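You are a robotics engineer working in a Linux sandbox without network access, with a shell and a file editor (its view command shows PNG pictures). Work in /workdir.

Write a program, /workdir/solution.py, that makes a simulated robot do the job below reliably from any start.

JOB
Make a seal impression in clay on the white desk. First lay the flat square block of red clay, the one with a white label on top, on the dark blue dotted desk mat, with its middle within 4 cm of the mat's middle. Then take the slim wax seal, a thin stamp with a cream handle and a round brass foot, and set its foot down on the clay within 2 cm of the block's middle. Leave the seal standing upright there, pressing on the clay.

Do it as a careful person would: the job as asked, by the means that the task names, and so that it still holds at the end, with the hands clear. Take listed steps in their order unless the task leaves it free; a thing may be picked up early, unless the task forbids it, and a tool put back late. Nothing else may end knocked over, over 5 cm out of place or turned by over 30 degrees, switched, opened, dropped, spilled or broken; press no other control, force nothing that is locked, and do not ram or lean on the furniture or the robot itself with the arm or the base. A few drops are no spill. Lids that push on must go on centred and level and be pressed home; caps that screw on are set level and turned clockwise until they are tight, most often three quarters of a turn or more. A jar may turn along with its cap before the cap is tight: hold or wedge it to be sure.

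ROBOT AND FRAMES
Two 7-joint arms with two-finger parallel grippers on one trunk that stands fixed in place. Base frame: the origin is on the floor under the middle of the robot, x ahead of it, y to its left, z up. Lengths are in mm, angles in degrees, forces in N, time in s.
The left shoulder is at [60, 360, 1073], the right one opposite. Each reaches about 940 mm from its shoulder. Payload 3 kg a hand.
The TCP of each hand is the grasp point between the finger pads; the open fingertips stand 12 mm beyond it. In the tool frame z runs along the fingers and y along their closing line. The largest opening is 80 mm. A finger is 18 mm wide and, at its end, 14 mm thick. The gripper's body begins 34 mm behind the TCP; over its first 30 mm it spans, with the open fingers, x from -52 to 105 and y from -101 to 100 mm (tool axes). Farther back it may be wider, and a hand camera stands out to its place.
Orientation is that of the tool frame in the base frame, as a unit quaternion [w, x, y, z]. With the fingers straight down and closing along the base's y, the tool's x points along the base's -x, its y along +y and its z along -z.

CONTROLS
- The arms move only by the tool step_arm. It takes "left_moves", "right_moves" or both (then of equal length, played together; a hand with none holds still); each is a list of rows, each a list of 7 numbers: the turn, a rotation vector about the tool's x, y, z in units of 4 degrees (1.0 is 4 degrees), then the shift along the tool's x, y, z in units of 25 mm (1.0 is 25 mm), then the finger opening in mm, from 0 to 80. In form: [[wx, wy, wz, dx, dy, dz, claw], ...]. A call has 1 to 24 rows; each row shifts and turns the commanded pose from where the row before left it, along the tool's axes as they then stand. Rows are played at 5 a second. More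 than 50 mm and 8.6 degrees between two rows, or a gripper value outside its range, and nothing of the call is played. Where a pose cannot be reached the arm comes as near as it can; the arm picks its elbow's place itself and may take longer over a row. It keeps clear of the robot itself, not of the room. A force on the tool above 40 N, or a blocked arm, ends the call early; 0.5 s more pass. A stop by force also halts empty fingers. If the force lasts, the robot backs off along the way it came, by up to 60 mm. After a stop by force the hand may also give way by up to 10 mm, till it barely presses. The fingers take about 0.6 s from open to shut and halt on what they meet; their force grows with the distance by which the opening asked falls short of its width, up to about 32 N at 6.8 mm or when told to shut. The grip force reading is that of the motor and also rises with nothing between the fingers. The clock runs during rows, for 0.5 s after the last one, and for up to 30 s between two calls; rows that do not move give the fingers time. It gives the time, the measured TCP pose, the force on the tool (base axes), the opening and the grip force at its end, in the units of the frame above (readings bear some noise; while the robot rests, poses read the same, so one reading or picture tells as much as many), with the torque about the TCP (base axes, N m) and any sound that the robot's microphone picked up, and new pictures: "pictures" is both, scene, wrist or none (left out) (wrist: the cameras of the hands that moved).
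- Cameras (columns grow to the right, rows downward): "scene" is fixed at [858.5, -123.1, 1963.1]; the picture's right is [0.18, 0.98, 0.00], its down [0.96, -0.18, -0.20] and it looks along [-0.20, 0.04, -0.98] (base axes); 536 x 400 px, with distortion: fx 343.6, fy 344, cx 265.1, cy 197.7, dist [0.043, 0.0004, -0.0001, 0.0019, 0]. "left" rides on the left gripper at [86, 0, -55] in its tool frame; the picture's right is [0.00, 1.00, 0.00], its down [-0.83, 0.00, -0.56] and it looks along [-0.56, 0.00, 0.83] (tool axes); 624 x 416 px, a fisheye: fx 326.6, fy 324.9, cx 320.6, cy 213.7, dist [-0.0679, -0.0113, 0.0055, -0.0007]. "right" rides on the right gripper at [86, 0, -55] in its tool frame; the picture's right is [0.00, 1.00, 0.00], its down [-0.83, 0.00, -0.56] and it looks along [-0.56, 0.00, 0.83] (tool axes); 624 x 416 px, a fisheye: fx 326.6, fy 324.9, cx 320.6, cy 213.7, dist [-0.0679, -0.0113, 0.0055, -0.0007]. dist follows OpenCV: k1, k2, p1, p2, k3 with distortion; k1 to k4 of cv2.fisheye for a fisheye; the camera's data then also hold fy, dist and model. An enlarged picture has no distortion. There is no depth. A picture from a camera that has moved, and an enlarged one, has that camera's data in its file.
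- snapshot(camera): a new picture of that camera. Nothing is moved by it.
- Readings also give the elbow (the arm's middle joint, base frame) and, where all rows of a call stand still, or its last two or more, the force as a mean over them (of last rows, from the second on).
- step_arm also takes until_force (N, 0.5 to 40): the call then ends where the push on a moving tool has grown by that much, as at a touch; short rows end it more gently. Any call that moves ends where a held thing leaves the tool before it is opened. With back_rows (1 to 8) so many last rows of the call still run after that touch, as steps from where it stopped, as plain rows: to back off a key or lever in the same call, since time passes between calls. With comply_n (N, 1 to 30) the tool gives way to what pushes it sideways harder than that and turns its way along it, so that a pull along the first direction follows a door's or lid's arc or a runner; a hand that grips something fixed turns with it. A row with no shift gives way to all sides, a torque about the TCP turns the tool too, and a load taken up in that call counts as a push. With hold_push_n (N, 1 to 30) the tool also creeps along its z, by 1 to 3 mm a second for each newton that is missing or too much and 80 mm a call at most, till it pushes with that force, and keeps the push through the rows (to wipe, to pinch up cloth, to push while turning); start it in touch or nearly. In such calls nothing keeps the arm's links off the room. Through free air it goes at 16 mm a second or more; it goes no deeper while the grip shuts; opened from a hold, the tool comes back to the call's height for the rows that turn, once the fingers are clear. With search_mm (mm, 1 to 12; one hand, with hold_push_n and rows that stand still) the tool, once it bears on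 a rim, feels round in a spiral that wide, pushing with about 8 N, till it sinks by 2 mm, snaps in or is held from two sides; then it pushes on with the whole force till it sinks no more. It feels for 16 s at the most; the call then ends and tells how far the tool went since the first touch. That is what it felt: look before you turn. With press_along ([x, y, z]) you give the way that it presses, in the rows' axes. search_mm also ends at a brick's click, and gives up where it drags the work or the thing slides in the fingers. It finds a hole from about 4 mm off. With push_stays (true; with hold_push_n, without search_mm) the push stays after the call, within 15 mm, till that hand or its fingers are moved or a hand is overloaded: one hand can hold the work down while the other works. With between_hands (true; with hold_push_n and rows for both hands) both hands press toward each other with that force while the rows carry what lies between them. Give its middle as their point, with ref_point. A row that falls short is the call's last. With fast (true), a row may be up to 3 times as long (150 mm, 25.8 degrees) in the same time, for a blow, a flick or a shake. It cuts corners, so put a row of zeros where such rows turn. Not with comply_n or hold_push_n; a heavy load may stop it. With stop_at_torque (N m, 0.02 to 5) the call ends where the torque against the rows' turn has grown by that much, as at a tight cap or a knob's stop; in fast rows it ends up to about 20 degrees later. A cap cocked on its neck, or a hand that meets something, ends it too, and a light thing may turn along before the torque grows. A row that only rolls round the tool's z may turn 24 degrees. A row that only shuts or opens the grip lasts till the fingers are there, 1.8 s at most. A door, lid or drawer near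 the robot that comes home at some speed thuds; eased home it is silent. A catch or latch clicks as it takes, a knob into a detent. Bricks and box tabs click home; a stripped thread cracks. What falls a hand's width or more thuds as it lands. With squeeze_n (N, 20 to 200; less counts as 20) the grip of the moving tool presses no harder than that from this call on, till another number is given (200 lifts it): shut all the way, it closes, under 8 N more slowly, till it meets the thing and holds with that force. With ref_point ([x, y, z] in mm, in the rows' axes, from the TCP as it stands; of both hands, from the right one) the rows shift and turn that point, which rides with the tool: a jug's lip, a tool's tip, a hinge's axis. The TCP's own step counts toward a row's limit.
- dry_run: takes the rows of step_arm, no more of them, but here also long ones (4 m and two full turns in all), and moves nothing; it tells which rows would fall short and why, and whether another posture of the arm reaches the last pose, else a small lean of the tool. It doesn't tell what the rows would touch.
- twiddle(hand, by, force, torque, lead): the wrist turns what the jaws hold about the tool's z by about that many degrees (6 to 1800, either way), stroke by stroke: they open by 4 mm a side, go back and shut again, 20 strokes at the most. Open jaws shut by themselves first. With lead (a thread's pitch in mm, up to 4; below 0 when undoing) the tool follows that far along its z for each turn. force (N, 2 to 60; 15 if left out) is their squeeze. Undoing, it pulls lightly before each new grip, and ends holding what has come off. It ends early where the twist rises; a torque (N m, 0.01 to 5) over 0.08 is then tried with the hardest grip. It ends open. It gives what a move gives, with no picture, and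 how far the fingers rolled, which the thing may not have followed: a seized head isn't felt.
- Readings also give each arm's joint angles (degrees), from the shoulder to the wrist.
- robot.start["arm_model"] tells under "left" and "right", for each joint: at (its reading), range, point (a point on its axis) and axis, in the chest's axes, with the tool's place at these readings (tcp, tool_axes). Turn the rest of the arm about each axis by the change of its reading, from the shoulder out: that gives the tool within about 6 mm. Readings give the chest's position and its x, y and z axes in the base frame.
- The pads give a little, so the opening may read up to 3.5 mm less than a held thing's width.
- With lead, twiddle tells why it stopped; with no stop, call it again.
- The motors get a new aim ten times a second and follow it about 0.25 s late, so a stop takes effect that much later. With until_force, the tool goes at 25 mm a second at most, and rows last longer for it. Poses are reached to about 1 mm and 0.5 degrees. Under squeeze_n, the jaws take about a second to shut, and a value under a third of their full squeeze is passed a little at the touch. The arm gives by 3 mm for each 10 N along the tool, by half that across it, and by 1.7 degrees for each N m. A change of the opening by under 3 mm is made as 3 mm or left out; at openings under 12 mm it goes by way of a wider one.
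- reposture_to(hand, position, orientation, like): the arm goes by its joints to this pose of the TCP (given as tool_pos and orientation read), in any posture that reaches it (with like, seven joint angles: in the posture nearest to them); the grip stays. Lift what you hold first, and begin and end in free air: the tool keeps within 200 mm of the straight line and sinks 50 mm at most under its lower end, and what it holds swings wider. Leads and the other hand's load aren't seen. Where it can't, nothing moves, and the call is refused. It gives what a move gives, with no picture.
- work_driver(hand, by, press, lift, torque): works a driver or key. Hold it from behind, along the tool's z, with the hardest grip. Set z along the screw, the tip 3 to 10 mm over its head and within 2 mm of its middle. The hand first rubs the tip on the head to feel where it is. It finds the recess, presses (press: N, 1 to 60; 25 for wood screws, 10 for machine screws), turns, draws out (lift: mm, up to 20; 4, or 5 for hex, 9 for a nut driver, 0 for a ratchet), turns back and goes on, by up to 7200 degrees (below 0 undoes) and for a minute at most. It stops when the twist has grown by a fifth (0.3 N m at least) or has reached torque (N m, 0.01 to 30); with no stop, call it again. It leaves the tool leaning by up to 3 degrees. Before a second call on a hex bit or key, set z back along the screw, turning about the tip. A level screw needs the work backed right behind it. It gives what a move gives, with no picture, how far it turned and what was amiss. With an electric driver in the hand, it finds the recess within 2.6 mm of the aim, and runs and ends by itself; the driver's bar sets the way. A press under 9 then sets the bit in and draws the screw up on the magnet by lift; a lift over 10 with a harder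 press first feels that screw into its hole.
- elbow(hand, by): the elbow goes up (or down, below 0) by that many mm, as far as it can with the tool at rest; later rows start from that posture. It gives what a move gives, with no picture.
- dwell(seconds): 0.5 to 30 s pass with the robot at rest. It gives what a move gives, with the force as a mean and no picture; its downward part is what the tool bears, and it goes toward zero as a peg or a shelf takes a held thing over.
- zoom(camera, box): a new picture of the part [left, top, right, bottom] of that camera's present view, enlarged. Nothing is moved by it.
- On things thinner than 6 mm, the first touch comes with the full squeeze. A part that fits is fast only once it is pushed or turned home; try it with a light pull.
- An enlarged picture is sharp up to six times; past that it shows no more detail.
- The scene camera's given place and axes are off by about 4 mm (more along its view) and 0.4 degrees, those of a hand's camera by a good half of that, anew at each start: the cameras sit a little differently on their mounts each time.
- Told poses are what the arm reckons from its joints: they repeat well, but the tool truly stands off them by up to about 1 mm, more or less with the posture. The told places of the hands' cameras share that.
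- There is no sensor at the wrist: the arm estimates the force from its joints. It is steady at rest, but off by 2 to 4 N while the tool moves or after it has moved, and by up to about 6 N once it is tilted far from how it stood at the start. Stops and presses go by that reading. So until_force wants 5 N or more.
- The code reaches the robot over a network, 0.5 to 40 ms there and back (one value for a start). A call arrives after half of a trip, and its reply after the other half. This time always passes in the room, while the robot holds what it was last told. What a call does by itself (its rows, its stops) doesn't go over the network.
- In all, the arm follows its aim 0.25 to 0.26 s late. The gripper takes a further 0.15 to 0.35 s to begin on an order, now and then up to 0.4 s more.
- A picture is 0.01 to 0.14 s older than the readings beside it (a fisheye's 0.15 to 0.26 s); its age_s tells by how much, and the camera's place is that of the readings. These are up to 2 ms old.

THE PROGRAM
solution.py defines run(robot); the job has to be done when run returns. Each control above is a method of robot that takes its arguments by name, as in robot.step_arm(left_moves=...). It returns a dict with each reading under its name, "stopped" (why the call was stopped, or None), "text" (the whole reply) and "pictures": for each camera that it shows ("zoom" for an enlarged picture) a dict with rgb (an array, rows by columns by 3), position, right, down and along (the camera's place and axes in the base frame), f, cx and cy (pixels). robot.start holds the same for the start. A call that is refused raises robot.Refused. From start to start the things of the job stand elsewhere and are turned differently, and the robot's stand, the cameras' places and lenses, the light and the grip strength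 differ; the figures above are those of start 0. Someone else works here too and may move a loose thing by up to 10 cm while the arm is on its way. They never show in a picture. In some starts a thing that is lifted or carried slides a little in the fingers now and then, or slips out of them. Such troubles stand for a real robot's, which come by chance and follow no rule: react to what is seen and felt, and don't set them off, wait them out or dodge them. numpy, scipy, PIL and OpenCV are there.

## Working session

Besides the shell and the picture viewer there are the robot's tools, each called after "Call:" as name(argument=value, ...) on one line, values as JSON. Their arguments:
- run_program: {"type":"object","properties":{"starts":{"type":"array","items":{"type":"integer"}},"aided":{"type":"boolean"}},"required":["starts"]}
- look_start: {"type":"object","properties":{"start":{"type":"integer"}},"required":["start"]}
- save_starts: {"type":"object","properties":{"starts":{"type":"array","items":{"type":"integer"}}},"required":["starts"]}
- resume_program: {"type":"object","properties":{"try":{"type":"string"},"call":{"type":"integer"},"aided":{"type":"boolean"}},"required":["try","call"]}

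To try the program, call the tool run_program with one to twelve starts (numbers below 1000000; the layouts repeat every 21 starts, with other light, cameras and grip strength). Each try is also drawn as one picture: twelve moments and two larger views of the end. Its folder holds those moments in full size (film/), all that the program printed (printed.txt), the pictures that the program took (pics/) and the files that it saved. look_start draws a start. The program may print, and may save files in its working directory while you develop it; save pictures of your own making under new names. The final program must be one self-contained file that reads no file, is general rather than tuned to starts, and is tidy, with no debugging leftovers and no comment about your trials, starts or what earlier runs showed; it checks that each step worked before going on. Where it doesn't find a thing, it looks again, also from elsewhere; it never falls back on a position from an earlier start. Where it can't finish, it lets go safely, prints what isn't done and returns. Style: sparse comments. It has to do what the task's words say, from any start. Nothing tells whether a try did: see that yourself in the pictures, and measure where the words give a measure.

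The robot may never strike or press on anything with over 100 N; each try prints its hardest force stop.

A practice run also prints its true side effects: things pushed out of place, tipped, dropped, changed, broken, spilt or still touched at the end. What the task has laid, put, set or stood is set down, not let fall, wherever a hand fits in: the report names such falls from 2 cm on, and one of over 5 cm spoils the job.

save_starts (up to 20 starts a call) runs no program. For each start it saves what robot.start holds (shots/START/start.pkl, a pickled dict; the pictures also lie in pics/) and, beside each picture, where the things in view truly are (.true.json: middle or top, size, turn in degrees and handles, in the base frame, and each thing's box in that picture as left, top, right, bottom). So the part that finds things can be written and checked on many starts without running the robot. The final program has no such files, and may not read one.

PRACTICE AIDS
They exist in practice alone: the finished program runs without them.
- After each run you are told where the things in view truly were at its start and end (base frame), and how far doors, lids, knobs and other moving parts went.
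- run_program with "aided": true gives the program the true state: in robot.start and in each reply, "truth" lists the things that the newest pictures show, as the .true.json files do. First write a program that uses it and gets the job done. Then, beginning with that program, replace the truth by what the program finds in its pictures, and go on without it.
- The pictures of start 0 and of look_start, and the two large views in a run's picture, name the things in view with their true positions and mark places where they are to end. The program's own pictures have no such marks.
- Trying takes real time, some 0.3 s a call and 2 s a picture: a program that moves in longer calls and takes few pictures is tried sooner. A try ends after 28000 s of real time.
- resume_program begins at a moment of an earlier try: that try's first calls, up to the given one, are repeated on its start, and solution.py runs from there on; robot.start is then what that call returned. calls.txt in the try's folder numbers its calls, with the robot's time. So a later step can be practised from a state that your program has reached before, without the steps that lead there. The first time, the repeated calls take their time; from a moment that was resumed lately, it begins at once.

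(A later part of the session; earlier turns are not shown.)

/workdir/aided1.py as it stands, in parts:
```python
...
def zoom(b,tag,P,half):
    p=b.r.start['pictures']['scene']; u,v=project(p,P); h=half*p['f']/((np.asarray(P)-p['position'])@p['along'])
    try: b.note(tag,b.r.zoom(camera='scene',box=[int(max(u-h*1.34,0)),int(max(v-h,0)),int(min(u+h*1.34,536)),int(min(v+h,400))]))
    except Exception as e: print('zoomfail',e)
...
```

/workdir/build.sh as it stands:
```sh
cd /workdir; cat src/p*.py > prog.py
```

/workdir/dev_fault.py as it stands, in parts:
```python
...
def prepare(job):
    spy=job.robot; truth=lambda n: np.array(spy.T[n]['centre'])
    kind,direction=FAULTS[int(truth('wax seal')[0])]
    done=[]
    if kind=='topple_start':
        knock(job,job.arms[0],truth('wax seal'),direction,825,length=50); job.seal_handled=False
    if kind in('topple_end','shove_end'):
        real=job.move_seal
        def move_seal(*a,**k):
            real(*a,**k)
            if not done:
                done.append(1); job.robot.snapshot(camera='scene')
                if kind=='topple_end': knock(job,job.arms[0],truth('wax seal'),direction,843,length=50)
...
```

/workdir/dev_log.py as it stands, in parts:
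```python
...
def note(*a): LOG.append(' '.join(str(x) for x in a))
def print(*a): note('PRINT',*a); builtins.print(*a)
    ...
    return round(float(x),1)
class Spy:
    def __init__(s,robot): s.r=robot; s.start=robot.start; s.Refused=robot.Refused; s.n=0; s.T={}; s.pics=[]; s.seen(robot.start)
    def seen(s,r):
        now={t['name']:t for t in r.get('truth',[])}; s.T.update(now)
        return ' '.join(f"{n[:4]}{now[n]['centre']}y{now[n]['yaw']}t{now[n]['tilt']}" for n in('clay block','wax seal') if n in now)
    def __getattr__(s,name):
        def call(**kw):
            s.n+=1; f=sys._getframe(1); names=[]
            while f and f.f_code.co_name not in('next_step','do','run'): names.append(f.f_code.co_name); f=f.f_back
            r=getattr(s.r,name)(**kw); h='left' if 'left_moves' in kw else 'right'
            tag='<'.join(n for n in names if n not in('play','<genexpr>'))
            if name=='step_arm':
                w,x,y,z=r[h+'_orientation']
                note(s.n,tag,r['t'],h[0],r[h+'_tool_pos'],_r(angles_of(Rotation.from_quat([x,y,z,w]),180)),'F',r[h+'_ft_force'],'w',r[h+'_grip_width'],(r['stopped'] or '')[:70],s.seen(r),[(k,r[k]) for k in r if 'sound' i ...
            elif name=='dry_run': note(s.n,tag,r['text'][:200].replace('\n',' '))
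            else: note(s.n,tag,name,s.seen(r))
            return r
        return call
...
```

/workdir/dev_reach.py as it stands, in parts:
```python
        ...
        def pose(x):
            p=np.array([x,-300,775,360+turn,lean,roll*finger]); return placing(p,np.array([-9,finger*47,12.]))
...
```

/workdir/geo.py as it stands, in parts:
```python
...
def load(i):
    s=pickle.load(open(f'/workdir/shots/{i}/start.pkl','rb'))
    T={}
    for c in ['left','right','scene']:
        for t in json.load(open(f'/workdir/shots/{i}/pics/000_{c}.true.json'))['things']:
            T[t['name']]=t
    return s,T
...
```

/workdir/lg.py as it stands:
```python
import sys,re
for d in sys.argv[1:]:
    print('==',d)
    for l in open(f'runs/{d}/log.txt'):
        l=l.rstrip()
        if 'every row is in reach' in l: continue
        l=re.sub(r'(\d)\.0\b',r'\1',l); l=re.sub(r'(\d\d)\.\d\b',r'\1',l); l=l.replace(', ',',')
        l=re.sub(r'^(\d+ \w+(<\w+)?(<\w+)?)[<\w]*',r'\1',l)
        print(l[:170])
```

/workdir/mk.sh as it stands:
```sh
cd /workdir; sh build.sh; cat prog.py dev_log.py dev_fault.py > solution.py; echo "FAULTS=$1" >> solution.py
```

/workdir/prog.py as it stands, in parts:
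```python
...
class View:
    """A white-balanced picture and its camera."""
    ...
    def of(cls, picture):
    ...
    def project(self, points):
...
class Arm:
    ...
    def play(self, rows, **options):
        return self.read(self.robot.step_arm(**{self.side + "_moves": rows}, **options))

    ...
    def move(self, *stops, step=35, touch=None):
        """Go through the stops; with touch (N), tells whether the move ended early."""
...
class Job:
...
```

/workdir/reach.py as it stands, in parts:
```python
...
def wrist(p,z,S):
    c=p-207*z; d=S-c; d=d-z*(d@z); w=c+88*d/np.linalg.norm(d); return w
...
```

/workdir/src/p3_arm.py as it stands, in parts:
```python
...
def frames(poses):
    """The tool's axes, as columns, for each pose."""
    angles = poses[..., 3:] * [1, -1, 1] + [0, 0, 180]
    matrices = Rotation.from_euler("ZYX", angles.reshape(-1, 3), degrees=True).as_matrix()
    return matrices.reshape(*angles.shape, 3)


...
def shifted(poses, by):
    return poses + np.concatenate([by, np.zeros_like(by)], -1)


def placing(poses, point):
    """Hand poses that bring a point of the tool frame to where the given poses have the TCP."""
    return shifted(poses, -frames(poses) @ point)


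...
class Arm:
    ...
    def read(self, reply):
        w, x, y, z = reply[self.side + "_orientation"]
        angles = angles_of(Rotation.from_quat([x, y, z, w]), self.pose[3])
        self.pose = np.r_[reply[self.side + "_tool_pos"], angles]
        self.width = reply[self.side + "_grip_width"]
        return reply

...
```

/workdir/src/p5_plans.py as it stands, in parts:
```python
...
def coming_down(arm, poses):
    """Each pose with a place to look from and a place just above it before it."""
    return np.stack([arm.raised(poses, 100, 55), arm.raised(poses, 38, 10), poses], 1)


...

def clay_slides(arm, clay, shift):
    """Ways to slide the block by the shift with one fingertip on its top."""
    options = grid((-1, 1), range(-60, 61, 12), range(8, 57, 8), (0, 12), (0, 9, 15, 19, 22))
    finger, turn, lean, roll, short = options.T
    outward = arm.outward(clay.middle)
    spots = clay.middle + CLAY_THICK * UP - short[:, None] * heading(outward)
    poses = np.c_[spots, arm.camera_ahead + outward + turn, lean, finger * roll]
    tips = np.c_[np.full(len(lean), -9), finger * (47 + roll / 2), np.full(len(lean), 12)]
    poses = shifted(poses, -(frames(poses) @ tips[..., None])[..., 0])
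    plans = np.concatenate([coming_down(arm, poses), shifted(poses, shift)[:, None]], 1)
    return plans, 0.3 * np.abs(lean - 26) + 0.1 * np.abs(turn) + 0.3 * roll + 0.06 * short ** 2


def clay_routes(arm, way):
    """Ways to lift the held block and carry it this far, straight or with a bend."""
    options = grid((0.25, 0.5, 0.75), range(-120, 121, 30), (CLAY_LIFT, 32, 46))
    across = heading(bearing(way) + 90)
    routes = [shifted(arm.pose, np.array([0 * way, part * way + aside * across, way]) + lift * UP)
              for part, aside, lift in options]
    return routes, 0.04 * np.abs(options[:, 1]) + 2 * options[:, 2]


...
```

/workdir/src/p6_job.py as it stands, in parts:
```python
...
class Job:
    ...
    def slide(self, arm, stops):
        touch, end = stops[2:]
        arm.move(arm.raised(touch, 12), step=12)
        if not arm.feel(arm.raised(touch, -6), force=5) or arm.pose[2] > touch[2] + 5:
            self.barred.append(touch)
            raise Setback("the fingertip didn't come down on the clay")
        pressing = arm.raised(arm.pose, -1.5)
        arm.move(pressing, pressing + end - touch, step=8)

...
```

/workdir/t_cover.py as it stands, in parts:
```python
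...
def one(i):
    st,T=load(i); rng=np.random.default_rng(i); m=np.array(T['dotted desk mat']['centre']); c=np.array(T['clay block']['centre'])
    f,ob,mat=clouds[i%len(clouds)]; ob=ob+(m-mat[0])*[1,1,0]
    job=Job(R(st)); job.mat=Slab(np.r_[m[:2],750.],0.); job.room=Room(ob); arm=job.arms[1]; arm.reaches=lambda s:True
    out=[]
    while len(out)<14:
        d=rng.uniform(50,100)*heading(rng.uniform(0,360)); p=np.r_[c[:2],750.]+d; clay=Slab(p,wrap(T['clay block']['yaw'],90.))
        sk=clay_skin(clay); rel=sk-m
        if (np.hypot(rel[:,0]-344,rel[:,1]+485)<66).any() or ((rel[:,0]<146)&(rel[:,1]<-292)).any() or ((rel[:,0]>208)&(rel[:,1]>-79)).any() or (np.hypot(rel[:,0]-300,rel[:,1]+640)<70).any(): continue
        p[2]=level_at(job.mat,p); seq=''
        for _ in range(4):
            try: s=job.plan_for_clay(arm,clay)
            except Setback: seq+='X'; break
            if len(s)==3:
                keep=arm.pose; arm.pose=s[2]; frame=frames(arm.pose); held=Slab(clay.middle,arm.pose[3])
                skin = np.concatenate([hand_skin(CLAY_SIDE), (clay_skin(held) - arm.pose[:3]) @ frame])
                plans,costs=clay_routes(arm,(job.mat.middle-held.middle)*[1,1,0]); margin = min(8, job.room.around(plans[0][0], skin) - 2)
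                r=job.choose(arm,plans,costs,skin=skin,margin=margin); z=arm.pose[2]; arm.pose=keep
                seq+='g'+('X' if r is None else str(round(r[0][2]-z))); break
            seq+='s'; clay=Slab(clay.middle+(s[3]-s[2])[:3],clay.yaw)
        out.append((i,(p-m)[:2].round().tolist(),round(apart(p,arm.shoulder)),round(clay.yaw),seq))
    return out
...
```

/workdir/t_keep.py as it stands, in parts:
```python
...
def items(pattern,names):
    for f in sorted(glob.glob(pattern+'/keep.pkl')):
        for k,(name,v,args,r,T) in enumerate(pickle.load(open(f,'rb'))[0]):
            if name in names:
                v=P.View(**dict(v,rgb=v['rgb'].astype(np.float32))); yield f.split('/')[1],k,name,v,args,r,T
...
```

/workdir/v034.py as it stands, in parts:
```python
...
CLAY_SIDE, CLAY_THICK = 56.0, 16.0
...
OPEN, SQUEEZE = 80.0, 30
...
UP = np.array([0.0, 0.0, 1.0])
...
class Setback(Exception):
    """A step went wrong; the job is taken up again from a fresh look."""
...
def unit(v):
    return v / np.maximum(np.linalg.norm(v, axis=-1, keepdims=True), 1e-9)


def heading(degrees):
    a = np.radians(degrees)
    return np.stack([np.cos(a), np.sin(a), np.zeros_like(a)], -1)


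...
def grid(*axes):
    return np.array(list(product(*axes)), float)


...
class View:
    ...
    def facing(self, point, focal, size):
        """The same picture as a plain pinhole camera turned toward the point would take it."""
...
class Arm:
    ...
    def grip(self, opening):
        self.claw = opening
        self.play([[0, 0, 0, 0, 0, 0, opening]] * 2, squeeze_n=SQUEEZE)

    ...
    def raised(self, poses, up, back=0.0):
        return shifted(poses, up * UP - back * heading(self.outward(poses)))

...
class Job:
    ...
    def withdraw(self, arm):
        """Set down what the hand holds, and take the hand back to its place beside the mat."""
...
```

```bash
cd /workdir && python - <<'E'
import pickle
K,ob,mat=pickle.load(open('runs/035_start1011/keep.pkl','rb'))
for k,(name,v,a,r,T) in enumerate(K):
    t=T.get('note pad'); print(k,name,v['position'].round(),t and (t['centre'],t['yaw']),T['clay block']['centre'])
print(T['note pad'],T['order pad'],T['spiral sketchbook'])
E
python lg.py 035_start1011 2>/dev/null | sed -n '59,68p' | sed 's/ wax .*//'
```

```text
0 find_mat [1195. -235. 2228.] ([620.0, -460.0, 774.0], 171.0) [926.0, -372.0, 758.0]
1 find_clay [1195. -235. 2228.] ([620.0, -460.0, 774.0], 171.0) [926.0, -372.0, 758.0]
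2 find_clay [ 716. -370. 1120.] ([620.0, -460.0, 774.0], 171.0) [926.0, -372.0, 758.0]
3 find_clay [ 927. -363.  954.] ([620.0, -460.0, 774.0], 171.0) [926.0, -372.0, 758.0]
4 find_clay [ 970. -366.  893.] ([620.0, -460.0, 774.0], 171.0) [978.0, -394.0, 758.0]
5 find_clay [ 911. -346.  981.] ([620.0, -460.0, 774.0], 171.0) [978.0, -394.0, 758.0]
6 find_clay [ 955. -346.  919.] ([620.0, -460.0, 774.0], 171.0) [978.0, -394.0, 758.0]
7 find_mat [1186. -237. 2228.] ([619.0, -463.0, 774.0], 172.0) [901.0, -366.0, 758.0]
8 find_clay [1186. -237. 2228.] ([619.0, -463.0, 774.0], 172.0) [901.0, -366.0, 758.0]
9 find_clay [ 907. -358.  950.] ([619.0, -463.0, 774.0], 172.0) [901.0, -366.0, 758.0]
10 find_clay [ 951. -359.  889.] ([619.0, -463.0, 774.0], 172.0) [901.0, -366.0, 758.0]
11 find_clay [ 961. -358.  850.] ([619.0, -463.0, 774.0], 172.0) [901.0, -366.0, 758.0]
12 find_mat [1186. -237. 2228.] ([619.0, -463.0, 774.0], 172.0) [639.0, -78.0, 761.0]
13 find_clay [1186. -237. 2228.] ([619.0, -463.0, 774.0], 172.0) [639.0, -78.0, 761.0]
14 find_clay [1186. -237. 2228.] ([619.0, -463.0, 774.0], 172.0) [639.0, -78.0, 761.0]
15 find_seal [1186. -237. 2228.] ([619.0, -463.0, 774.0], 172.0) [639.0, -78.0, 761.0]
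16 find_clay [1186. -237. 2228.] ([619.0, -463.0, 774.0], 172.0) [639.0, -78.0, 761.0]
17 find_seal [1186. -237. 2228.] ([619.0, -463.0, 774.0], 172.0) [639.0, -78.0, 761.0]
18 find_seal [617. 348. 946.] ([619.0, -463.0, 774.0], 172.0) [639.0, -78.0, 761.0]
19 find_seal [737. 203. 946.] ([619.0, -463.0, 774.0], 172.0) [639.0, -78.0, 761.0]
20 find_seal [655. 355. 884.] ([619.0, -463.0, 774.0], 172.0) [639.0, -78.0, 761.0]
21 find_seal [665. 354. 846.] ([619.0, -463.0, 774.0], 172.0) [639.0, -78.0, 761.0]
22 find_clay [568. -16. 891.] ([619.0, -463.0, 774.0], 172.0) [639.0, -78.0, 761.0]
23 find_held_seal [568. -16. 891.] ([619.0, -463.0, 774.0], 172.0) [639.0, -78.0, 761.0]
24 find_clay [561. -18. 872.] ([619.0, -463.0, 774.0], 172.0) [639.0, -78.0, 761.0]
25 find_held_seal [561. -18. 872.] ([619.0, -463.0, 774.0], 172.0) [639.0, -78.0, 761.0]
26 find_clay [572. -18. 887.] ([619.0, -463.0, 774.0], 172.0) [639.0, -78.0, 761.0]
27 find_held_seal [572. -18. 887.] ([619.0, -463.0, 774.0], 172.0) [639.0, -78.0, 761.0]
28 find_mat [1186. -237. 2228.] ([619.0, -463.0, 774.0], 172.0) [639.0, -78.0, 761.0]
29 find_clay [1186. -237. 2228.] ([619.0, -463.0, 774.0], 172.0) [639.0, -78.0, 761.0]
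30 find_clay [1186. -237. 2228.] ([619.0, -463.0, 774.0], 172.0) [639.0, -78.0, 761.0]
31 find_seal [1186. -237. 2228.] ([619.0, -463.0, 774.0], 172.0) [639.0, -78.0, 761.0]
{'name': 'note pad', 'centre': [619.0, -463.0, 774.0], 'size': [200.0, 130.0, 8.0], 'yaw': 172.0, 'tilt': 0, 'foot_top_z': [770.0, 778.0]} {'name': 'order pad', 'centre': [640.0, -468.0, 766.0], 'size': [270.0, 190.0, 8.0], 'yaw': -176.0, 'tilt': 0, 'foot_top_z': [762.0, 770.0]} {'name': 'spiral sketchbook', 'centre': [635.0, -470.0, 756.0], 'size': [280.0, 190.0, 12.0], 'yaw': 177.0, 'tilt': 0, 'foot_top_z': [750.0, 762.0]}
    choose 81 ([642,-76,785,367,22,0],[642,-76,785,367,22,0],31) 0.3
45 move<carry<lay_clay 81 r [641,-77,784] [8,22,-0.3] F [1.8,-0.6,-0.9] w 55  clay[640,-78,768]y98.0t1
46 move<feel<lay_clay 82 r [640,-77,778] [8,22,-0] F [1.2,0.5,-0.3] w 55 stopped in row 3 (right hand): the force on the tool changed by as muc clay[639,-78,761]y98.0t0 w
47 move<feel<lay_clay 83 r [641,-77,778] [8,22,-0.2] F [0.9,-0.5,0.5] w 55 stopped in row 2 (right hand): the force on the tool changed by as muc clay[639,-78,761]y98.0t0
48 grip<lay_clay 84 r [641,-77,778] [8,22,-0.2] F [0.8,0.4,0.2] w 79  clay[639,-78,761]y98.0t0
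49 move<withdraw 86 r [641,-77,819] [8,22,-0.2] F [0.6,0.2,-0.6] w 79  clay[639,-78,761]y98.0t0
50 move<travel<withdraw 89 r [459,-379,990] [359,-0,0] F [0.9,1.5,-0.5] w 79  clay[639,-78,761]y98.0t0
51 locate_mat snapshot clay[639,-78,761]y98.0t0
    find_mat [[641,-76,750],0] 0.2
    find_clay [[645,-79,753],8.1] 0.2
```

```bash
cd /workdir && python - <<'E'
import pickle,numpy as np
s=pickle.load(open('shots/0/start.pkl','rb')); m=s['arm_model']
for k,v in m['right'].items(): print(k,v)
E
cat > dev_wrist.py <<'E'
import pickle
def run(robot):
    job=Job(robot); arm=job.arms[1]; s=robot.start; out=[s]
    print(s['right_joint angles'],s['right_elbow'],s['right_tool_pos'])
    v=View.of(robot.snapshot(camera='scene')['pictures']['scene']); c=v.project(np.array([690,-380,850.]))
    out.append(robot.zoom(camera='scene',box=[int(c[0]-70),int(c[1]-52),int(c[0]+70),int(c[1]+52)]))
    left=job.arms[0]
    left.move(np.array([500,200,990,180,0,0.]),np.array([560,60,900,90,-20,0.]))
    out.append(left.play([[0,0,0,0,0,0,80]]*2,pictures='wrist'))
    pickle.dump(out,open('wrist.pkl','wb'))
E
cat prog.py dev_wrist.py > solution.py; sed -n 28,31p runs/035_start1011/calls.txt
```

```text
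at [-44.95, -15.23, -2.62, 148.82, -0.95, 46.41, -46.74]
range [[-164.0, 164.0], [-99.0, 99.0], [-164.0, 164.0], [6.0, 174.0], [-164.0, 164.0], [-33.0, 179.0], [-209.0, 119.0]]
point [[60.0, -360.0, 0.0], [60.0, -360.0, 0.0], [1.3, -301.4, 304.9], [54.9, -360.2, 326.6], [283.0, -605.4, 121.4], [283.0, -605.4, 121.4], [343.2, -669.6, 14.4]]
axis [[0.0, 0.0, 1.0], [0.7065, 0.7077, 0.0], [-0.1859, 0.1856, 0.9649], [0.737, 0.6758, 0.012], [0.4954, -0.5281, -0.6897], [0.7293, 0.6842, 0.0], [-0.0002, 0.0002, -1.0]]
slides [False, False, False, False, False, False, False]
tcp [343.2, -669.6, -85.6]
tool_axes [[-1.0, 0.0015, 0.0002], [0.0015, 1.0, 0.0002], [-0.0002, 0.0002, -1.0]]
28 52.1 s step_arm
29 53.3 s step_arm
30 56.8 s step_arm
31 58.2 s step_arm
```

Call:
resume_program(try="035_start1011", call=30, aided=true)

```text
start 1011: the program ran to its end; ended at 63 s after 4 calls; force stops 0; side effects: clay is still touched; picture: runs/036_start1011/film.png
truly, at the start (base frame, mm): clay block middle [926.0, -372.0, 758.0], turned 99.0 degrees; dotted desk mat middle [633.0, -75.0, 751.0], turned 180.0 degrees; wax seal middle [762.0, 349.0, 790.0], turned 102.0 degrees; sliding window middle [496.0, -987.0, 1087.0], slid to 0.0 (shut 0.0, open 450.0); painted stone middle [185.0, -922.0, 769.0], turned 180.0 degrees; pen case lid middle [640.0, -720.0, 805.0], turned to -0.0 degrees (shut 0.0, open 110.0); fineliner middle [639.0, -705.0, 791.0], turned -177.0 degrees; fineliner middle [640.0, -720.0, 791.0], turned -177.0 degrees; pen case middle [640.0, -720.0, 793.0], turned -177.0 degrees; spiral diary middle [630.0, -700.0, 775.0], turned 176.0 degrees; fineliner middle [640.0, -735.0, 791.0], turned -177.0 degrees; card folder middle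 [640.0, -700.0, 758.0], turned -178.0 degrees; market leaflet middle [-40.0, -862.0, 883.0], its own corners [[20.0, -832.0, 797.0], [-100.0, -832.0, 797.0], [-100.0, -869.0, 976.0], [20.0, -869.0, 976.0]], 21% lying open; staple box middle [870.0, -70.0, 794.0], turned 180.0 degrees
truly, at the end (base frame, mm): clay block middle [901.0, -367.0, 758.0], turned 99.0 degrees; dotted desk mat middle [633.0, -75.0, 751.0], turned 180.0 degrees; wax seal middle [762.0, 349.0, 790.0], turned 102.0 degrees; sticker pack middle [950.0, -130.0, 830.0], turned 180.0 degrees; clear organiser middle [950.0, -100.0, 817.0], turned 180.0 degrees; staple box middle [870.0, -70.0, 794.0], turned 180.0 degrees; order pad middle [640.0, -468.0, 766.0], turned -176.0 degrees; spiral sketchbook middle [635.0, -470.0, 756.0], turned 177.0 degrees; envelope pack middle [974.0, -73.0, 815.0], turned 180.0 degrees; note pad middle [620.0, -464.0, 774.0], turned 171.0 degrees; pen holder middle [975.0, -560.0, 812.0], turned 180.0 degrees; flower pen middle [955.0, -535.0, 872.0], turned 180.0 degrees; flower pen middle [935.0, -585.0, 855.0], turned 180.0 degrees; stapler arm middle [933.0, -16.0, 792.0], turned to -0.0 degrees (shut 0.0, open 6.0); stapler middle [940.0, -15.0, 765.0], turned -84.0 degrees; gel pen middle [990.0, -600.0, 829.0], turned 180.0 degrees
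truly, parts that move: sliding window slides from 0 (shut) to 450 (open) mm: 0 at the start, 0 to 0 on the way, 0 at the end; pen case lid turns from 0 (shut) to 110 (open) degrees: -0 at the start, -0 to -0 on the way, -0 at the end; stapler arm turns from 0 (shut) to 6 (open) degrees: -0 at the start, -0 to -0 on the way, -0 at the end; desk lamp power button slides from 0 (shut) to 2 (open) mm: -0 at the start, -0 to -0 on the way, -0 at the end
[148.6, -75.8, -143.0, 74.2, -87.0, -1.2, -146.3] [361.0, -484.9, 1087.0] [851.5, -315.1, 780.7]
```

```bash
cd /workdir && cp v034.py solution.py; cat > fk.py <<'E'
import numpy as np,pickle
from scipy.spatial.transform import Rotation as R
M=pickle.load(open('/workdir/shots/0/start.pkl','rb'))['arm_model']
def fk(side,q,chest=np.array([0,0,1073.2])):
    m=M[side]; P=np.array(m['point']+[m['tcp']],float); A=np.array(m['axis']+list(np.array(m['tool_axes'])),float)
    for j in range(7):
        r=R.from_rotvec(A[j]/np.linalg.norm(A[j])*np.radians(q[j]-m['at'][j])); P[j+1:]=P[j]+r.apply(P[j+1:]-P[j]); A[j+1:]=r.apply(A[j+1:])
    return P+chest,A
E
python - <<'E'
import pickle,numpy as np,cv2,prog as P
from fk import fk
s,z,l=pickle.load(open('runs/036_start1011/wrist.pkl','rb'))
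p,a=fk('right',s['right_joint angles']); print(p.round()); print(a.round(2))
ims=[]
for pic in(z['pictures']['zoom'],l['pictures']['left']):
    v=P.View.of(pic)
    if v.fisheye: v=v.facing(p[5],700,(700,500))
    im=np.uint8(v.rgb.clip(0,255))[...,::-1].copy()
    for d in range(-140,141,20): cv2.circle(im,tuple(v.project(p[5]+d*a[5]).astype(int)),3,(0,0,255) if d>0 else (255,0,0) if d<0 else (0,255,0),-1)
    for q in(p[3],p[6],p[7]): cv2.circle(im,tuple(v.project(q).astype(int)),4,(0,255,255),-1)
    ims.append(cv2.resize(im,(int(im.shape[1]*500/im.shape[0]),500)))
cv2.imwrite('view/m.png',np.hstack(ims))
E
```

```text
[[  60. -360. 1073.]
 [  60. -360. 1073.]
 [ 321. -520. 1151.]
 [ 361. -486. 1087.]
 [ 680. -436.  863.]
 [ 680. -436.  863.]
 [ 782. -343.  847.]
 [ 851. -316.  780.]]
[[ 0.    0.    1.  ]
 [-0.52 -0.85  0.  ]
 [ 0.83 -0.51  0.25]
 [ 0.29  0.76  0.58]
 [ 0.69  0.26 -0.68]
 [-0.65  0.64 -0.42]
 [ 0.69  0.27 -0.67]
 [ 0.62  0.25  0.75]
 [ 0.37 -0.93  0.  ]
 [ 0.69  0.27 -0.67]]
```

View /workdir/view/m.png

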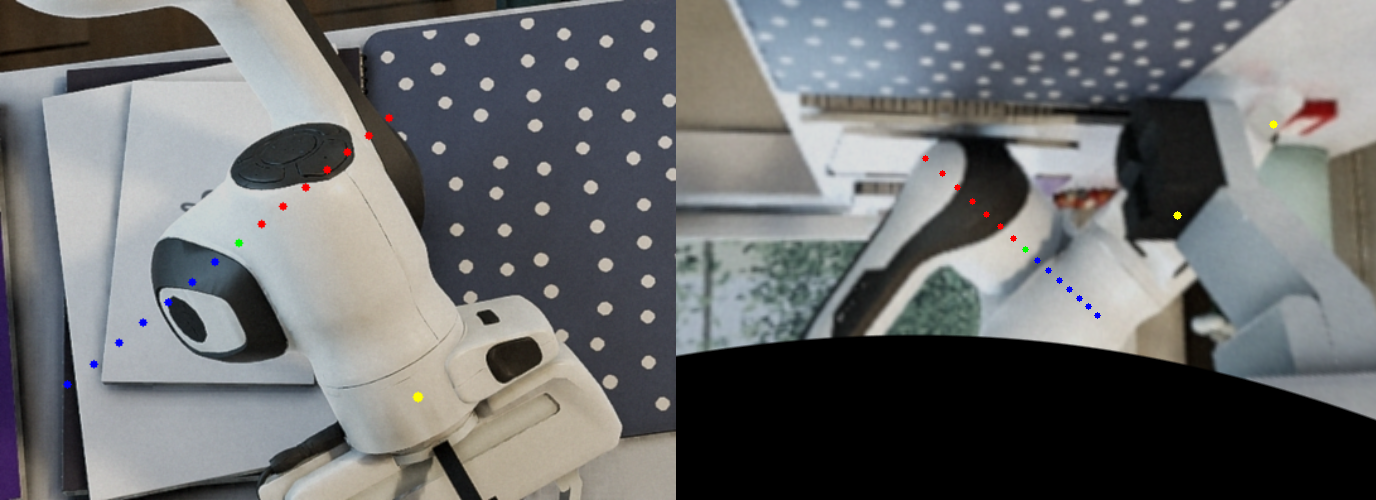

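```bash
cd /workdir && python - <<'E'
def sub(f,a,b):
    s=open(f).read(); assert s.count(a)==1,(f,a,s.count(a)); open(f,'w').write(s.replace(a,b))
f='src/p5_plans.py'; s=open(f).read(); a=s.index('def clay_slides'); b=s.index('def clay_routes')
s=s[:a]+'''def clay_slides(arm, clay, shift):
    """Ways to slide the block by the shift with one fingertip on its top."""
    options = grid((-1, 1), range(-60, 61, 12), range(8, 57, 8), (0, 12), (0, 9, 15, 19, 22))
    finger, turn, lean, roll, short = options.T
    outward = arm.outward(clay.middle)
    spots = clay.middle + CLAY_THICK * UP - short[:, None] * heading(outward)
    tips = np.c_[np.full(len(lean), -9), finger * (47 + roll / 2), np.full(len(lean), 12)]

    def on_tip(places, leans):
        return placing(np.c_[places, arm.camera_ahead + outward + turn, leans, finger * roll], tips)

    # A far lean brings the wrist low, so the hand rights itself on the way.
    final = lean - np.clip(lean - 32, 0, 0.25 * np.linalg.norm(shift))
    plans = np.concatenate([coming_down(arm, on_tip(spots, lean)), on_tip(spots + shift, final)[:, None]], 1)
    costs = 0.3 * np.abs(lean - 26) + np.maximum(lean - 40, 0) + 0.1 * np.abs(turn) + 0.3 * roll + 0.06 * short ** 2
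    return plans, costs


'''+s[b:]
open(f,'w').write(s)
sub('src/p3_arm.py','return shifted(poses, -frames(poses) @ point)','return shifted(poses, -(frames(poses) @ point[..., None])[..., 0])')
sub('src/p6_job.py','''        touch, end = stops[2:]
''','''        touch, end = stops[2:]
        self.barred.append(touch)
''')
sub('src/p6_job.py','''            self.barred.append(touch)
            raise Setback("the fingertip''','''            raise Setback("the fingertip''')
E
sh build.sh; sed -i "s/seq+='s';/seq+='s%d'%s[2][4];/" t_cover.py; time timeout 570 python t_cover.py
```

```text
Counter({'g18': 231, 's40g18': 28, 's48g18': 10, 's56g18': 7, 's24g18': 6, 'X': 5, 's32g18': 4, 'g32': 3})
(3, [377.0, -321.0], 950, 9, 'X')
(5, [376.0, -233.0], 949, 5, 'X')
(13, [369.0, -347.0], 942, -17, 'X')
(18, [390.0, -332.0], 964, 39, 'X')
(18, [383.0, -343.0], 958, 39, 'X')
real	1m2.127s
user	1m37.837s
sys	0m4.617s
```

```bash
cd /workdir && python - <<'E'
s=open('dev_log.py').read()
s=s.replace("note(s.n,tag,r['t'],h[0],","note(s.n,tag,r['t'],h[0],'H%d'%housing(s.start,r,h),")
s=s.replace("class Spy:",'''def housing(start,r,h):
    m=start['arm_model'][h]; q=r[h+'_joint angles']; p,a=np.array(m['point'][5]),np.array(m['axis'][5])
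    for k in range(4,-1,-1):
        t=Rotation.from_rotvec(np.array(m['axis'][k])*(q[k]-m['at'][k]),degrees=True); p,a=m['point'][k]+t.apply(p-m['point'][k]),t.apply(a)
    return 1073+p[2]+min(0,105*a[2])-45
class Spy:''')
open('dev_log.py','w').write(s)
s=open('dev_fault.py').read()
s=s.replace("    if kind=='topple_start':",'''    if kind=='far':
        arm=job.arms[1]; c=truth('clay block'); job.withdraw(arm); out=arm.outward(c)+direction; d=heading(out)
        a=np.r_[(c-62*d)[:2],770,360+out,30,0]; b=np.r_[(arm.shoulder+885*unit((c+60*d-arm.shoulder)*[1,1,0]))[:2],772,360+out,46,0]
        arm.move(np.r_[arm.pose[:3],360+out,0,0]); arm.grip(0); arm.claw=1; arm.move(arm.raised(a,90,40),a); arm.move(b,step=10,touch=20); arm.move(arm.raised(arm.pose,60,50)); arm.grip(OPEN); note('PRINT fault injected')
    if kind=='topple_start':''')
s=s.replace("kind,direction=FAULTS[int(truth('wax seal')[0])]","kind,direction=FAULTS.get(int(truth('wax seal')[0]),('none',0))")
open('dev_fault.py','w').write(s)
E
sh mk.sh "{816:('far',0),583:('far',10),529:('far',-10),599:('far',15)}"
```

```text
(no output)
```

Call:
run_program(starts=[1011,505,509,511,518], aided=true)

```text
start 1011: the program ran to its end; ended at 109 s after 66 calls; force stops 0; side effects: none; picture: runs/037_start1011/film.png
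truly, at the start (base frame, mm): clay block middle [926.0, -372.0, 758.0], turned 99.0 degrees; dotted desk mat middle [633.0, -75.0, 751.0], turned 180.0 degrees; wax seal middle [762.0, 349.0, 790.0], turned 102.0 degrees; sliding window middle [496.0, -987.0, 1087.0], slid to 0.0 (shut 0.0, open 450.0); painted stone middle [185.0, -922.0, 769.0], turned 180.0 degrees; pen case lid middle [640.0, -720.0, 805.0], turned to -0.0 degrees (shut 0.0, open 110.0); fineliner middle [639.0, -705.0, 791.0], turned -177.0 degrees; fineliner middle [640.0, -720.0, 791.0], turned -177.0 degrees; pen case middle [640.0, -720.0, 793.0], turned -177.0 degrees; spiral diary middle [630.0, -700.0, 775.0], turned 176.0 degrees; fineliner middle [640.0, -735.0, 791.0], turned -177.0 degrees; card folder middle [640.0, -700.0, 758.0], turned -178.0 degrees; market leaflet middle [-40.0, -862.0, 883.0], its own corners [[20.0, -832.0, 797.0], [-100.0, -832.0, 797.0], [-100.0, -869.0, 976.0], [20.0, -869.0, 976.0]], 21% lying open; staple box middle [870.0, -70.0, 794.0], turned 180.0 degrees
truly, at the end (base frame, mm): clay block middle [640.0, -76.0, 761.0], turned 98.0 degrees; dotted desk mat middle [633.0, -75.0, 751.0], turned 180.0 degrees; wax seal middle [638.0, -76.0, 809.0], turned 71.0 degrees; note pad middle [620.0, -460.0, 774.0], turned 171.0 degrees; order pad middle [640.0, -468.0, 766.0], turned -176.0 degrees; spiral sketchbook middle [635.0, -470.0, 756.0], turned 177.0 degrees; fineliner middle [639.0, -705.0, 791.0], turned -177.0 degrees; spiral diary middle [630.0, -700.0, 775.0], turned 176.0 degrees; pen case lid middle [640.0, -720.0, 805.0], turned to -0.0 degrees (shut 0.0, open 110.0); fineliner middle [640.0, -720.0, 791.0], turned -177.0 degrees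; pen case middle [640.0, -720.0, 793.0], turned -177.0 degrees; card folder middle [640.0, -700.0, 758.0], turned -178.0 degrees; fineliner middle [640.0, -735.0, 791.0], turned -177.0 degrees
truly, parts that move: sliding window slides from 0 (shut) to 450 (open) mm: 0 at the start, 0 to 0 on the way, 0 at the end; pen case lid turns from 0 (shut) to 110 (open) degrees: -0 at the start, -0 to -0 on the way, -0 at the end; stapler arm turns from 0 (shut) to 6 (open) degrees: -0 at the start, -0 to -0 on the way, -0 at the end; desk lamp power button slides from 0 (shut) to 2 (open) mm: -0 at the start, -0 to -0 on the way, -0 at the end; clip case lid turns from 0 (shut) to 110 (open) degrees: -0 at the start, -0 to -0 on the way, -0 at the end
Done: the seal stands on the clay.

start 505: the program ran to its end; ended at 306 s after 189 calls; force stops 0; side effects: none; picture: runs/037_start505/film.png
truly, at the start (base frame, mm): clay block middle [917.0, -340.0, 758.0], turned 90.0 degrees; dotted desk mat middle [683.0, -75.0, 751.0], turned 180.0 degrees; wax seal middle [816.0, 348.0, 790.0], turned -174.0 degrees; note pad middle [670.0, -460.0, 774.0], turned 171.0 degrees; order pad middle [690.0, -468.0, 766.0], turned -176.0 degrees; spiral sketchbook middle [685.0, -470.0, 756.0], turned 177.0 degrees; staple box middle [920.0, -70.0, 794.0], turned 180.0 degrees
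truly, at the end (base frame, mm): clay block middle [687.0, -72.0, 761.0], turned 90.0 degrees; dotted desk mat middle [683.0, -75.0, 751.0], turned 180.0 degrees; wax seal middle [686.0, -72.0, 809.0], turned 150.0 degrees; note pad middle [670.0, -460.0, 774.0], turned 171.0 degrees; order pad middle [690.0, -468.0, 766.0], turned -176.0 degrees; spiral sketchbook middle [685.0, -470.0, 756.0], turned 177.0 degrees; spiral diary middle [680.0, -700.0, 775.0], turned 176.0 degrees; fineliner middle [689.0, -705.0, 791.0], turned -177.0 degrees; pen case lid middle [690.0, -720.0, 805.0], turned to -0.0 degrees (shut 0.0, open 110.0)
truly, parts that move: pen case lid turns from 0 (shut) to 110 (open) degrees: -0 at the start, -0 to -0 on the way, -0 at the end; stapler arm turns from 0 (shut) to 6 (open) degrees: -0 at the start, -0 to -0 on the way, -0 at the end; desk lamp power button slides from 0 (shut) to 2 (open) mm: -0 at the start, -0 to -0 on the way, -0 at the end; clip case lid turns from 0 (shut) to 110 (open) degrees: -0 at the start, -0 to -0 on the way, -0 at the end
Setback: the fingertip didn't come down on the clay
Setback: the fingertip didn't come down on the clay
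Setback: the fingertip didn't come down on the clay
Setback: the fingertip didn't come down on the clay
Setback: the fingertip didn't come down on the clay
Setback: the hand can't get at the clay
Setback: the fingertip didn't come down on the clay
Setback: the fingertip didn't come down on the clay
Done: the seal stands on the clay.

start 509: the program ran to its end; ended at 120 s after 70 calls; force stops 0; side effects: none; picture: runs/037_start509/film.png
truly, at the start (base frame, mm): clay block middle [923.0, -395.0, 758.0], turned -85.0 degrees; dotted desk mat middle [633.0, -125.0, 751.0], turned 180.0 degrees; wax seal middle [583.0, 262.0, 790.0], turned -9.0 degrees; note pad middle [620.0, -510.0, 774.0], turned 171.0 degrees; order pad middle [640.0, -518.0, 766.0], turned -176.0 degrees; spiral sketchbook middle [635.0, -520.0, 756.0], turned 177.0 degrees; spiral diary middle [630.0, -750.0, 775.0], turned 176.0 degrees; fineliner middle [639.0, -755.0, 791.0], turned -177.0 degrees
truly, at the end (base frame, mm): clay block middle [640.0, -129.0, 761.0], turned -101.0 degrees; dotted desk mat middle [633.0, -125.0, 751.0], turned -180.0 degrees; wax seal middle [640.0, -130.0, 809.0], turned -38.0 degrees; note pad middle [620.0, -510.0, 774.0], turned 171.0 degrees; order pad middle [640.0, -518.0, 766.0], turned -176.0 degrees; spiral sketchbook middle [635.0, -520.0, 756.0], turned 177.0 degrees
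truly, parts that move: stapler arm turns from 0 (shut) to 6 (open) degrees: -0 at the start, -0 to -0 on the way, -0 at the end; pen case lid turns from 0 (shut) to 110 (open) degrees: -0 at the start, -0 to -0 on the way, -0 at the end; desk lamp power button slides from 0 (shut) to 2 (open) mm: -0 at the start, -0 to -0 on the way, -0 at the end; clip case lid turns from 0 (shut) to 110 (open) degrees: -0 at the start, -0 to -0 on the way, -0 at the end
Done: the seal stands on the clay.

start 511: the program ran to its end; ended at 299 s after 192 calls; force stops 0; side effects: none; picture: runs/037_start511/film.png
truly, at the start (base frame, mm): clay block middle [885.0, -343.0, 758.0], turned -48.0 degrees; dotted desk mat middle [633.0, -75.0, 751.0], turned 180.0 degrees; wax seal middle [529.0, 292.0, 790.0], turned -24.0 degrees; note pad middle [620.0, -460.0, 774.0], turned 171.0 degrees; order pad middle [640.0, -468.0, 766.0], turned -176.0 degrees; spiral sketchbook middle [635.0, -470.0, 756.0], turned 177.0 degrees; staple box middle [870.0, -70.0, 794.0], turned 180.0 degrees; binder clip middle [933.0, 111.0, 756.0], turned -157.0 degrees; stapler arm middle [933.0, -16.0, 792.0], turned to -0.0 degrees (shut 0.0, open 6.0); binder clip middle [935.0, 81.0, 756.0], turned 158.0 degrees; binder clip middle [938.0, 51.0, 756.0], turned 174.0 degrees; clip case lid middle [980.0, 86.0, 771.0], turned to -0.0 degrees (shut 0.0, open 110.0); binder clip middle [977.0, 114.0, 756.0], turned -175.0 degrees; binder clip middle [980.0, 85.0, 756.0], turned -176.0 degrees; stapler middle [940.0, -15.0, 765.0], turned -84.0 degrees; clip case middle [980.0, 85.0, 759.0], turned -175.0 degrees
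truly, at the end (base frame, mm): clay block middle [633.0, -75.0, 761.0], turned -28.0 degrees; dotted desk mat middle [633.0, -75.0, 751.0], turned -180.0 degrees; wax seal middle [632.0, -75.0, 809.0], turned -53.0 degrees; note pad middle [619.0, -460.0, 774.0], turned 170.0 degrees; order pad middle [639.0, -469.0, 766.0], turned -177.0 degrees; spiral sketchbook middle [635.0, -470.0, 756.0], turned 177.0 degrees; spiral diary middle [630.0, -700.0, 775.0], turned 176.0 degrees; fineliner middle [639.0, -705.0, 791.0], turned -177.0 degrees; pen case lid middle [640.0, -719.0, 805.0], turned to -0.0 degrees (shut 0.0, open 110.0); fineliner middle [640.0, -720.0, 791.0], turned -177.0 degrees; pen case middle [640.0, -720.0, 793.0], turned -177.0 degrees; card folder middle [640.0, -700.0, 758.0], turned -178.0 degrees; fineliner middle [641.0, -735.0, 791.0], turned -177.0 degrees
truly, parts that move: stapler arm turns from 0 (shut) to 6 (open) degrees: -0 at the start, -0 to -0 on the way, -0 at the end; clip case lid turns from 0 (shut) to 110 (open) degrees: -0 at the start, -0 to -0 on the way, -0 at the end; pen case lid turns from 0 (shut) to 110 (open) degrees: -0 at the start, -0 to -0 on the way, -0 at the end; desk lamp power button slides from 0 (shut) to 2 (open) mm: -0 at the start, -0 to -0 on the way, -0 at the end
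Setback: the fingertip didn't come down on the clay
Setback: the fingertip didn't come down on the clay
Setback: the fingertip didn't come down on the clay
Setback: the hand can't get at the clay
Setback: the fingertip didn't come down on the clay
Setback: the fingertip didn't come down on the clay
Setback: the fingertip didn't come down on the clay
Setback: the hand can't get at the clay
Done: the seal stands on the clay.

start 518: the program crashed; ended at 15 s after 5 calls; force stops 0; side effects: order pad is still touched; picture: runs/037_start518/film.png
truly, at the start (base frame, mm): clay block middle [893.0, -433.0, 758.0], turned 18.0 degrees; dotted desk mat middle [683.0, -75.0, 751.0], turned 180.0 degrees; wax seal middle [599.0, 313.0, 790.0], turned 54.0 degrees; painted stone middle [235.0, -922.0, 769.0], turned 180.0 degrees; market leaflet middle [10.0, -862.0, 883.0], its own corners [[70.0, -832.0, 797.0], [-50.0, -832.0, 797.0], [-50.0, -869.0, 976.0], [70.0, -869.0, 976.0]], 21% lying open; sliding window middle [546.0, -987.0, 1087.0], slid to 0.0 (shut 0.0, open 450.0); flower magnet middle [-80.0, -815.0, 895.0], turned 180.0 degrees; padded envelope middle [-80.0, -878.0, 922.0], turned 180.0 degrees; pen case lid middle [690.0, -720.0, 805.0], turned to -0.0 degrees (shut 0.0, open 110.0); fineliner middle [689.0, -705.0, 791.0], turned -177.0 degrees; spiral diary middle [680.0, -700.0, 775.0], turned 176.0 degrees; fineliner middle [690.0, -720.0, 791.0], turned -177.0 degrees; pen case middle [690.0, -720.0, 793.0], turned -177.0 degrees; fineliner middle [690.0, -735.0, 791.0], turned -177.0 degrees
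truly, at the end (base frame, mm): clay block middle [893.0, -433.0, 758.0], turned 18.0 degrees; dotted desk mat middle [683.0, -75.0, 751.0], turned 180.0 degrees; wax seal middle [599.0, 313.0, 790.0], turned 54.0 degrees; order pad middle [699.0, -469.0, 766.0], turned -176.0 degrees; spiral sketchbook middle [685.0, -470.0, 756.0], turned 177.0 degrees; note pad middle [676.0, -461.0, 774.0], turned 171.0 degrees; pen holder middle [1025.0, -560.0, 812.0], turned 180.0 degrees; flower pen middle [985.0, -585.0, 855.0], turned 180.0 degrees; flower pen middle [1005.0, -535.0, 872.0], turned 180.0 degrees; gel pen middle [1040.0, -600.0, 829.0], turned 180.0 degrees; card folder middle [690.0, -700.0, 758.0], turned -178.0 degrees; fineliner middle [689.0, -705.0, 791.0], turned -177.0 degrees; spiral diary middle [680.0, -700.0, 775.0], turned 176.0 degrees; pen case middle [690.0, -720.0, 793.0], turned -177.0 degrees; fineliner middle [690.0, -720.0, 791.0], turned -177.0 degrees; pen case lid middle [690.0, -720.0, 805.0], turned to -0.0 degrees (shut 0.0, open 110.0)
truly, parts that move: sliding window slides from 0 (shut) to 450 (open) mm: 0 at the start, 0 to 0 on the way, 0 at the end; pen case lid turns from 0 (shut) to 110 (open) degrees: -0 at the start, -0 to -0 on the way, -0 at the end
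Traceback (most recent call last):
  File "solution.py", line 1174, in run
    prepare(job); job.do()
    ~~~~~~~^^^^^
  File "solution.py", line 1192, in prepare
    arm.move(np.r_[arm.pose[:3],360+out,0,0]); arm.grip(0); arm.claw=1; arm.move(arm.raised(a,90,40),a); arm.move(b,step=10,touch=20); arm.move(arm.raised(arm.pose,60,50)); arm.grip(OPEN); note('PRINT fault injected')
                                                                        ~~~~~~~~^^^^^^^^^^^^^^^^^^^^^^^
  File "solution.py", line 486, in move
    raise Stuck(f"the {self.side} arm fell short")
<run_path>.Stuck: the right arm fell short
```

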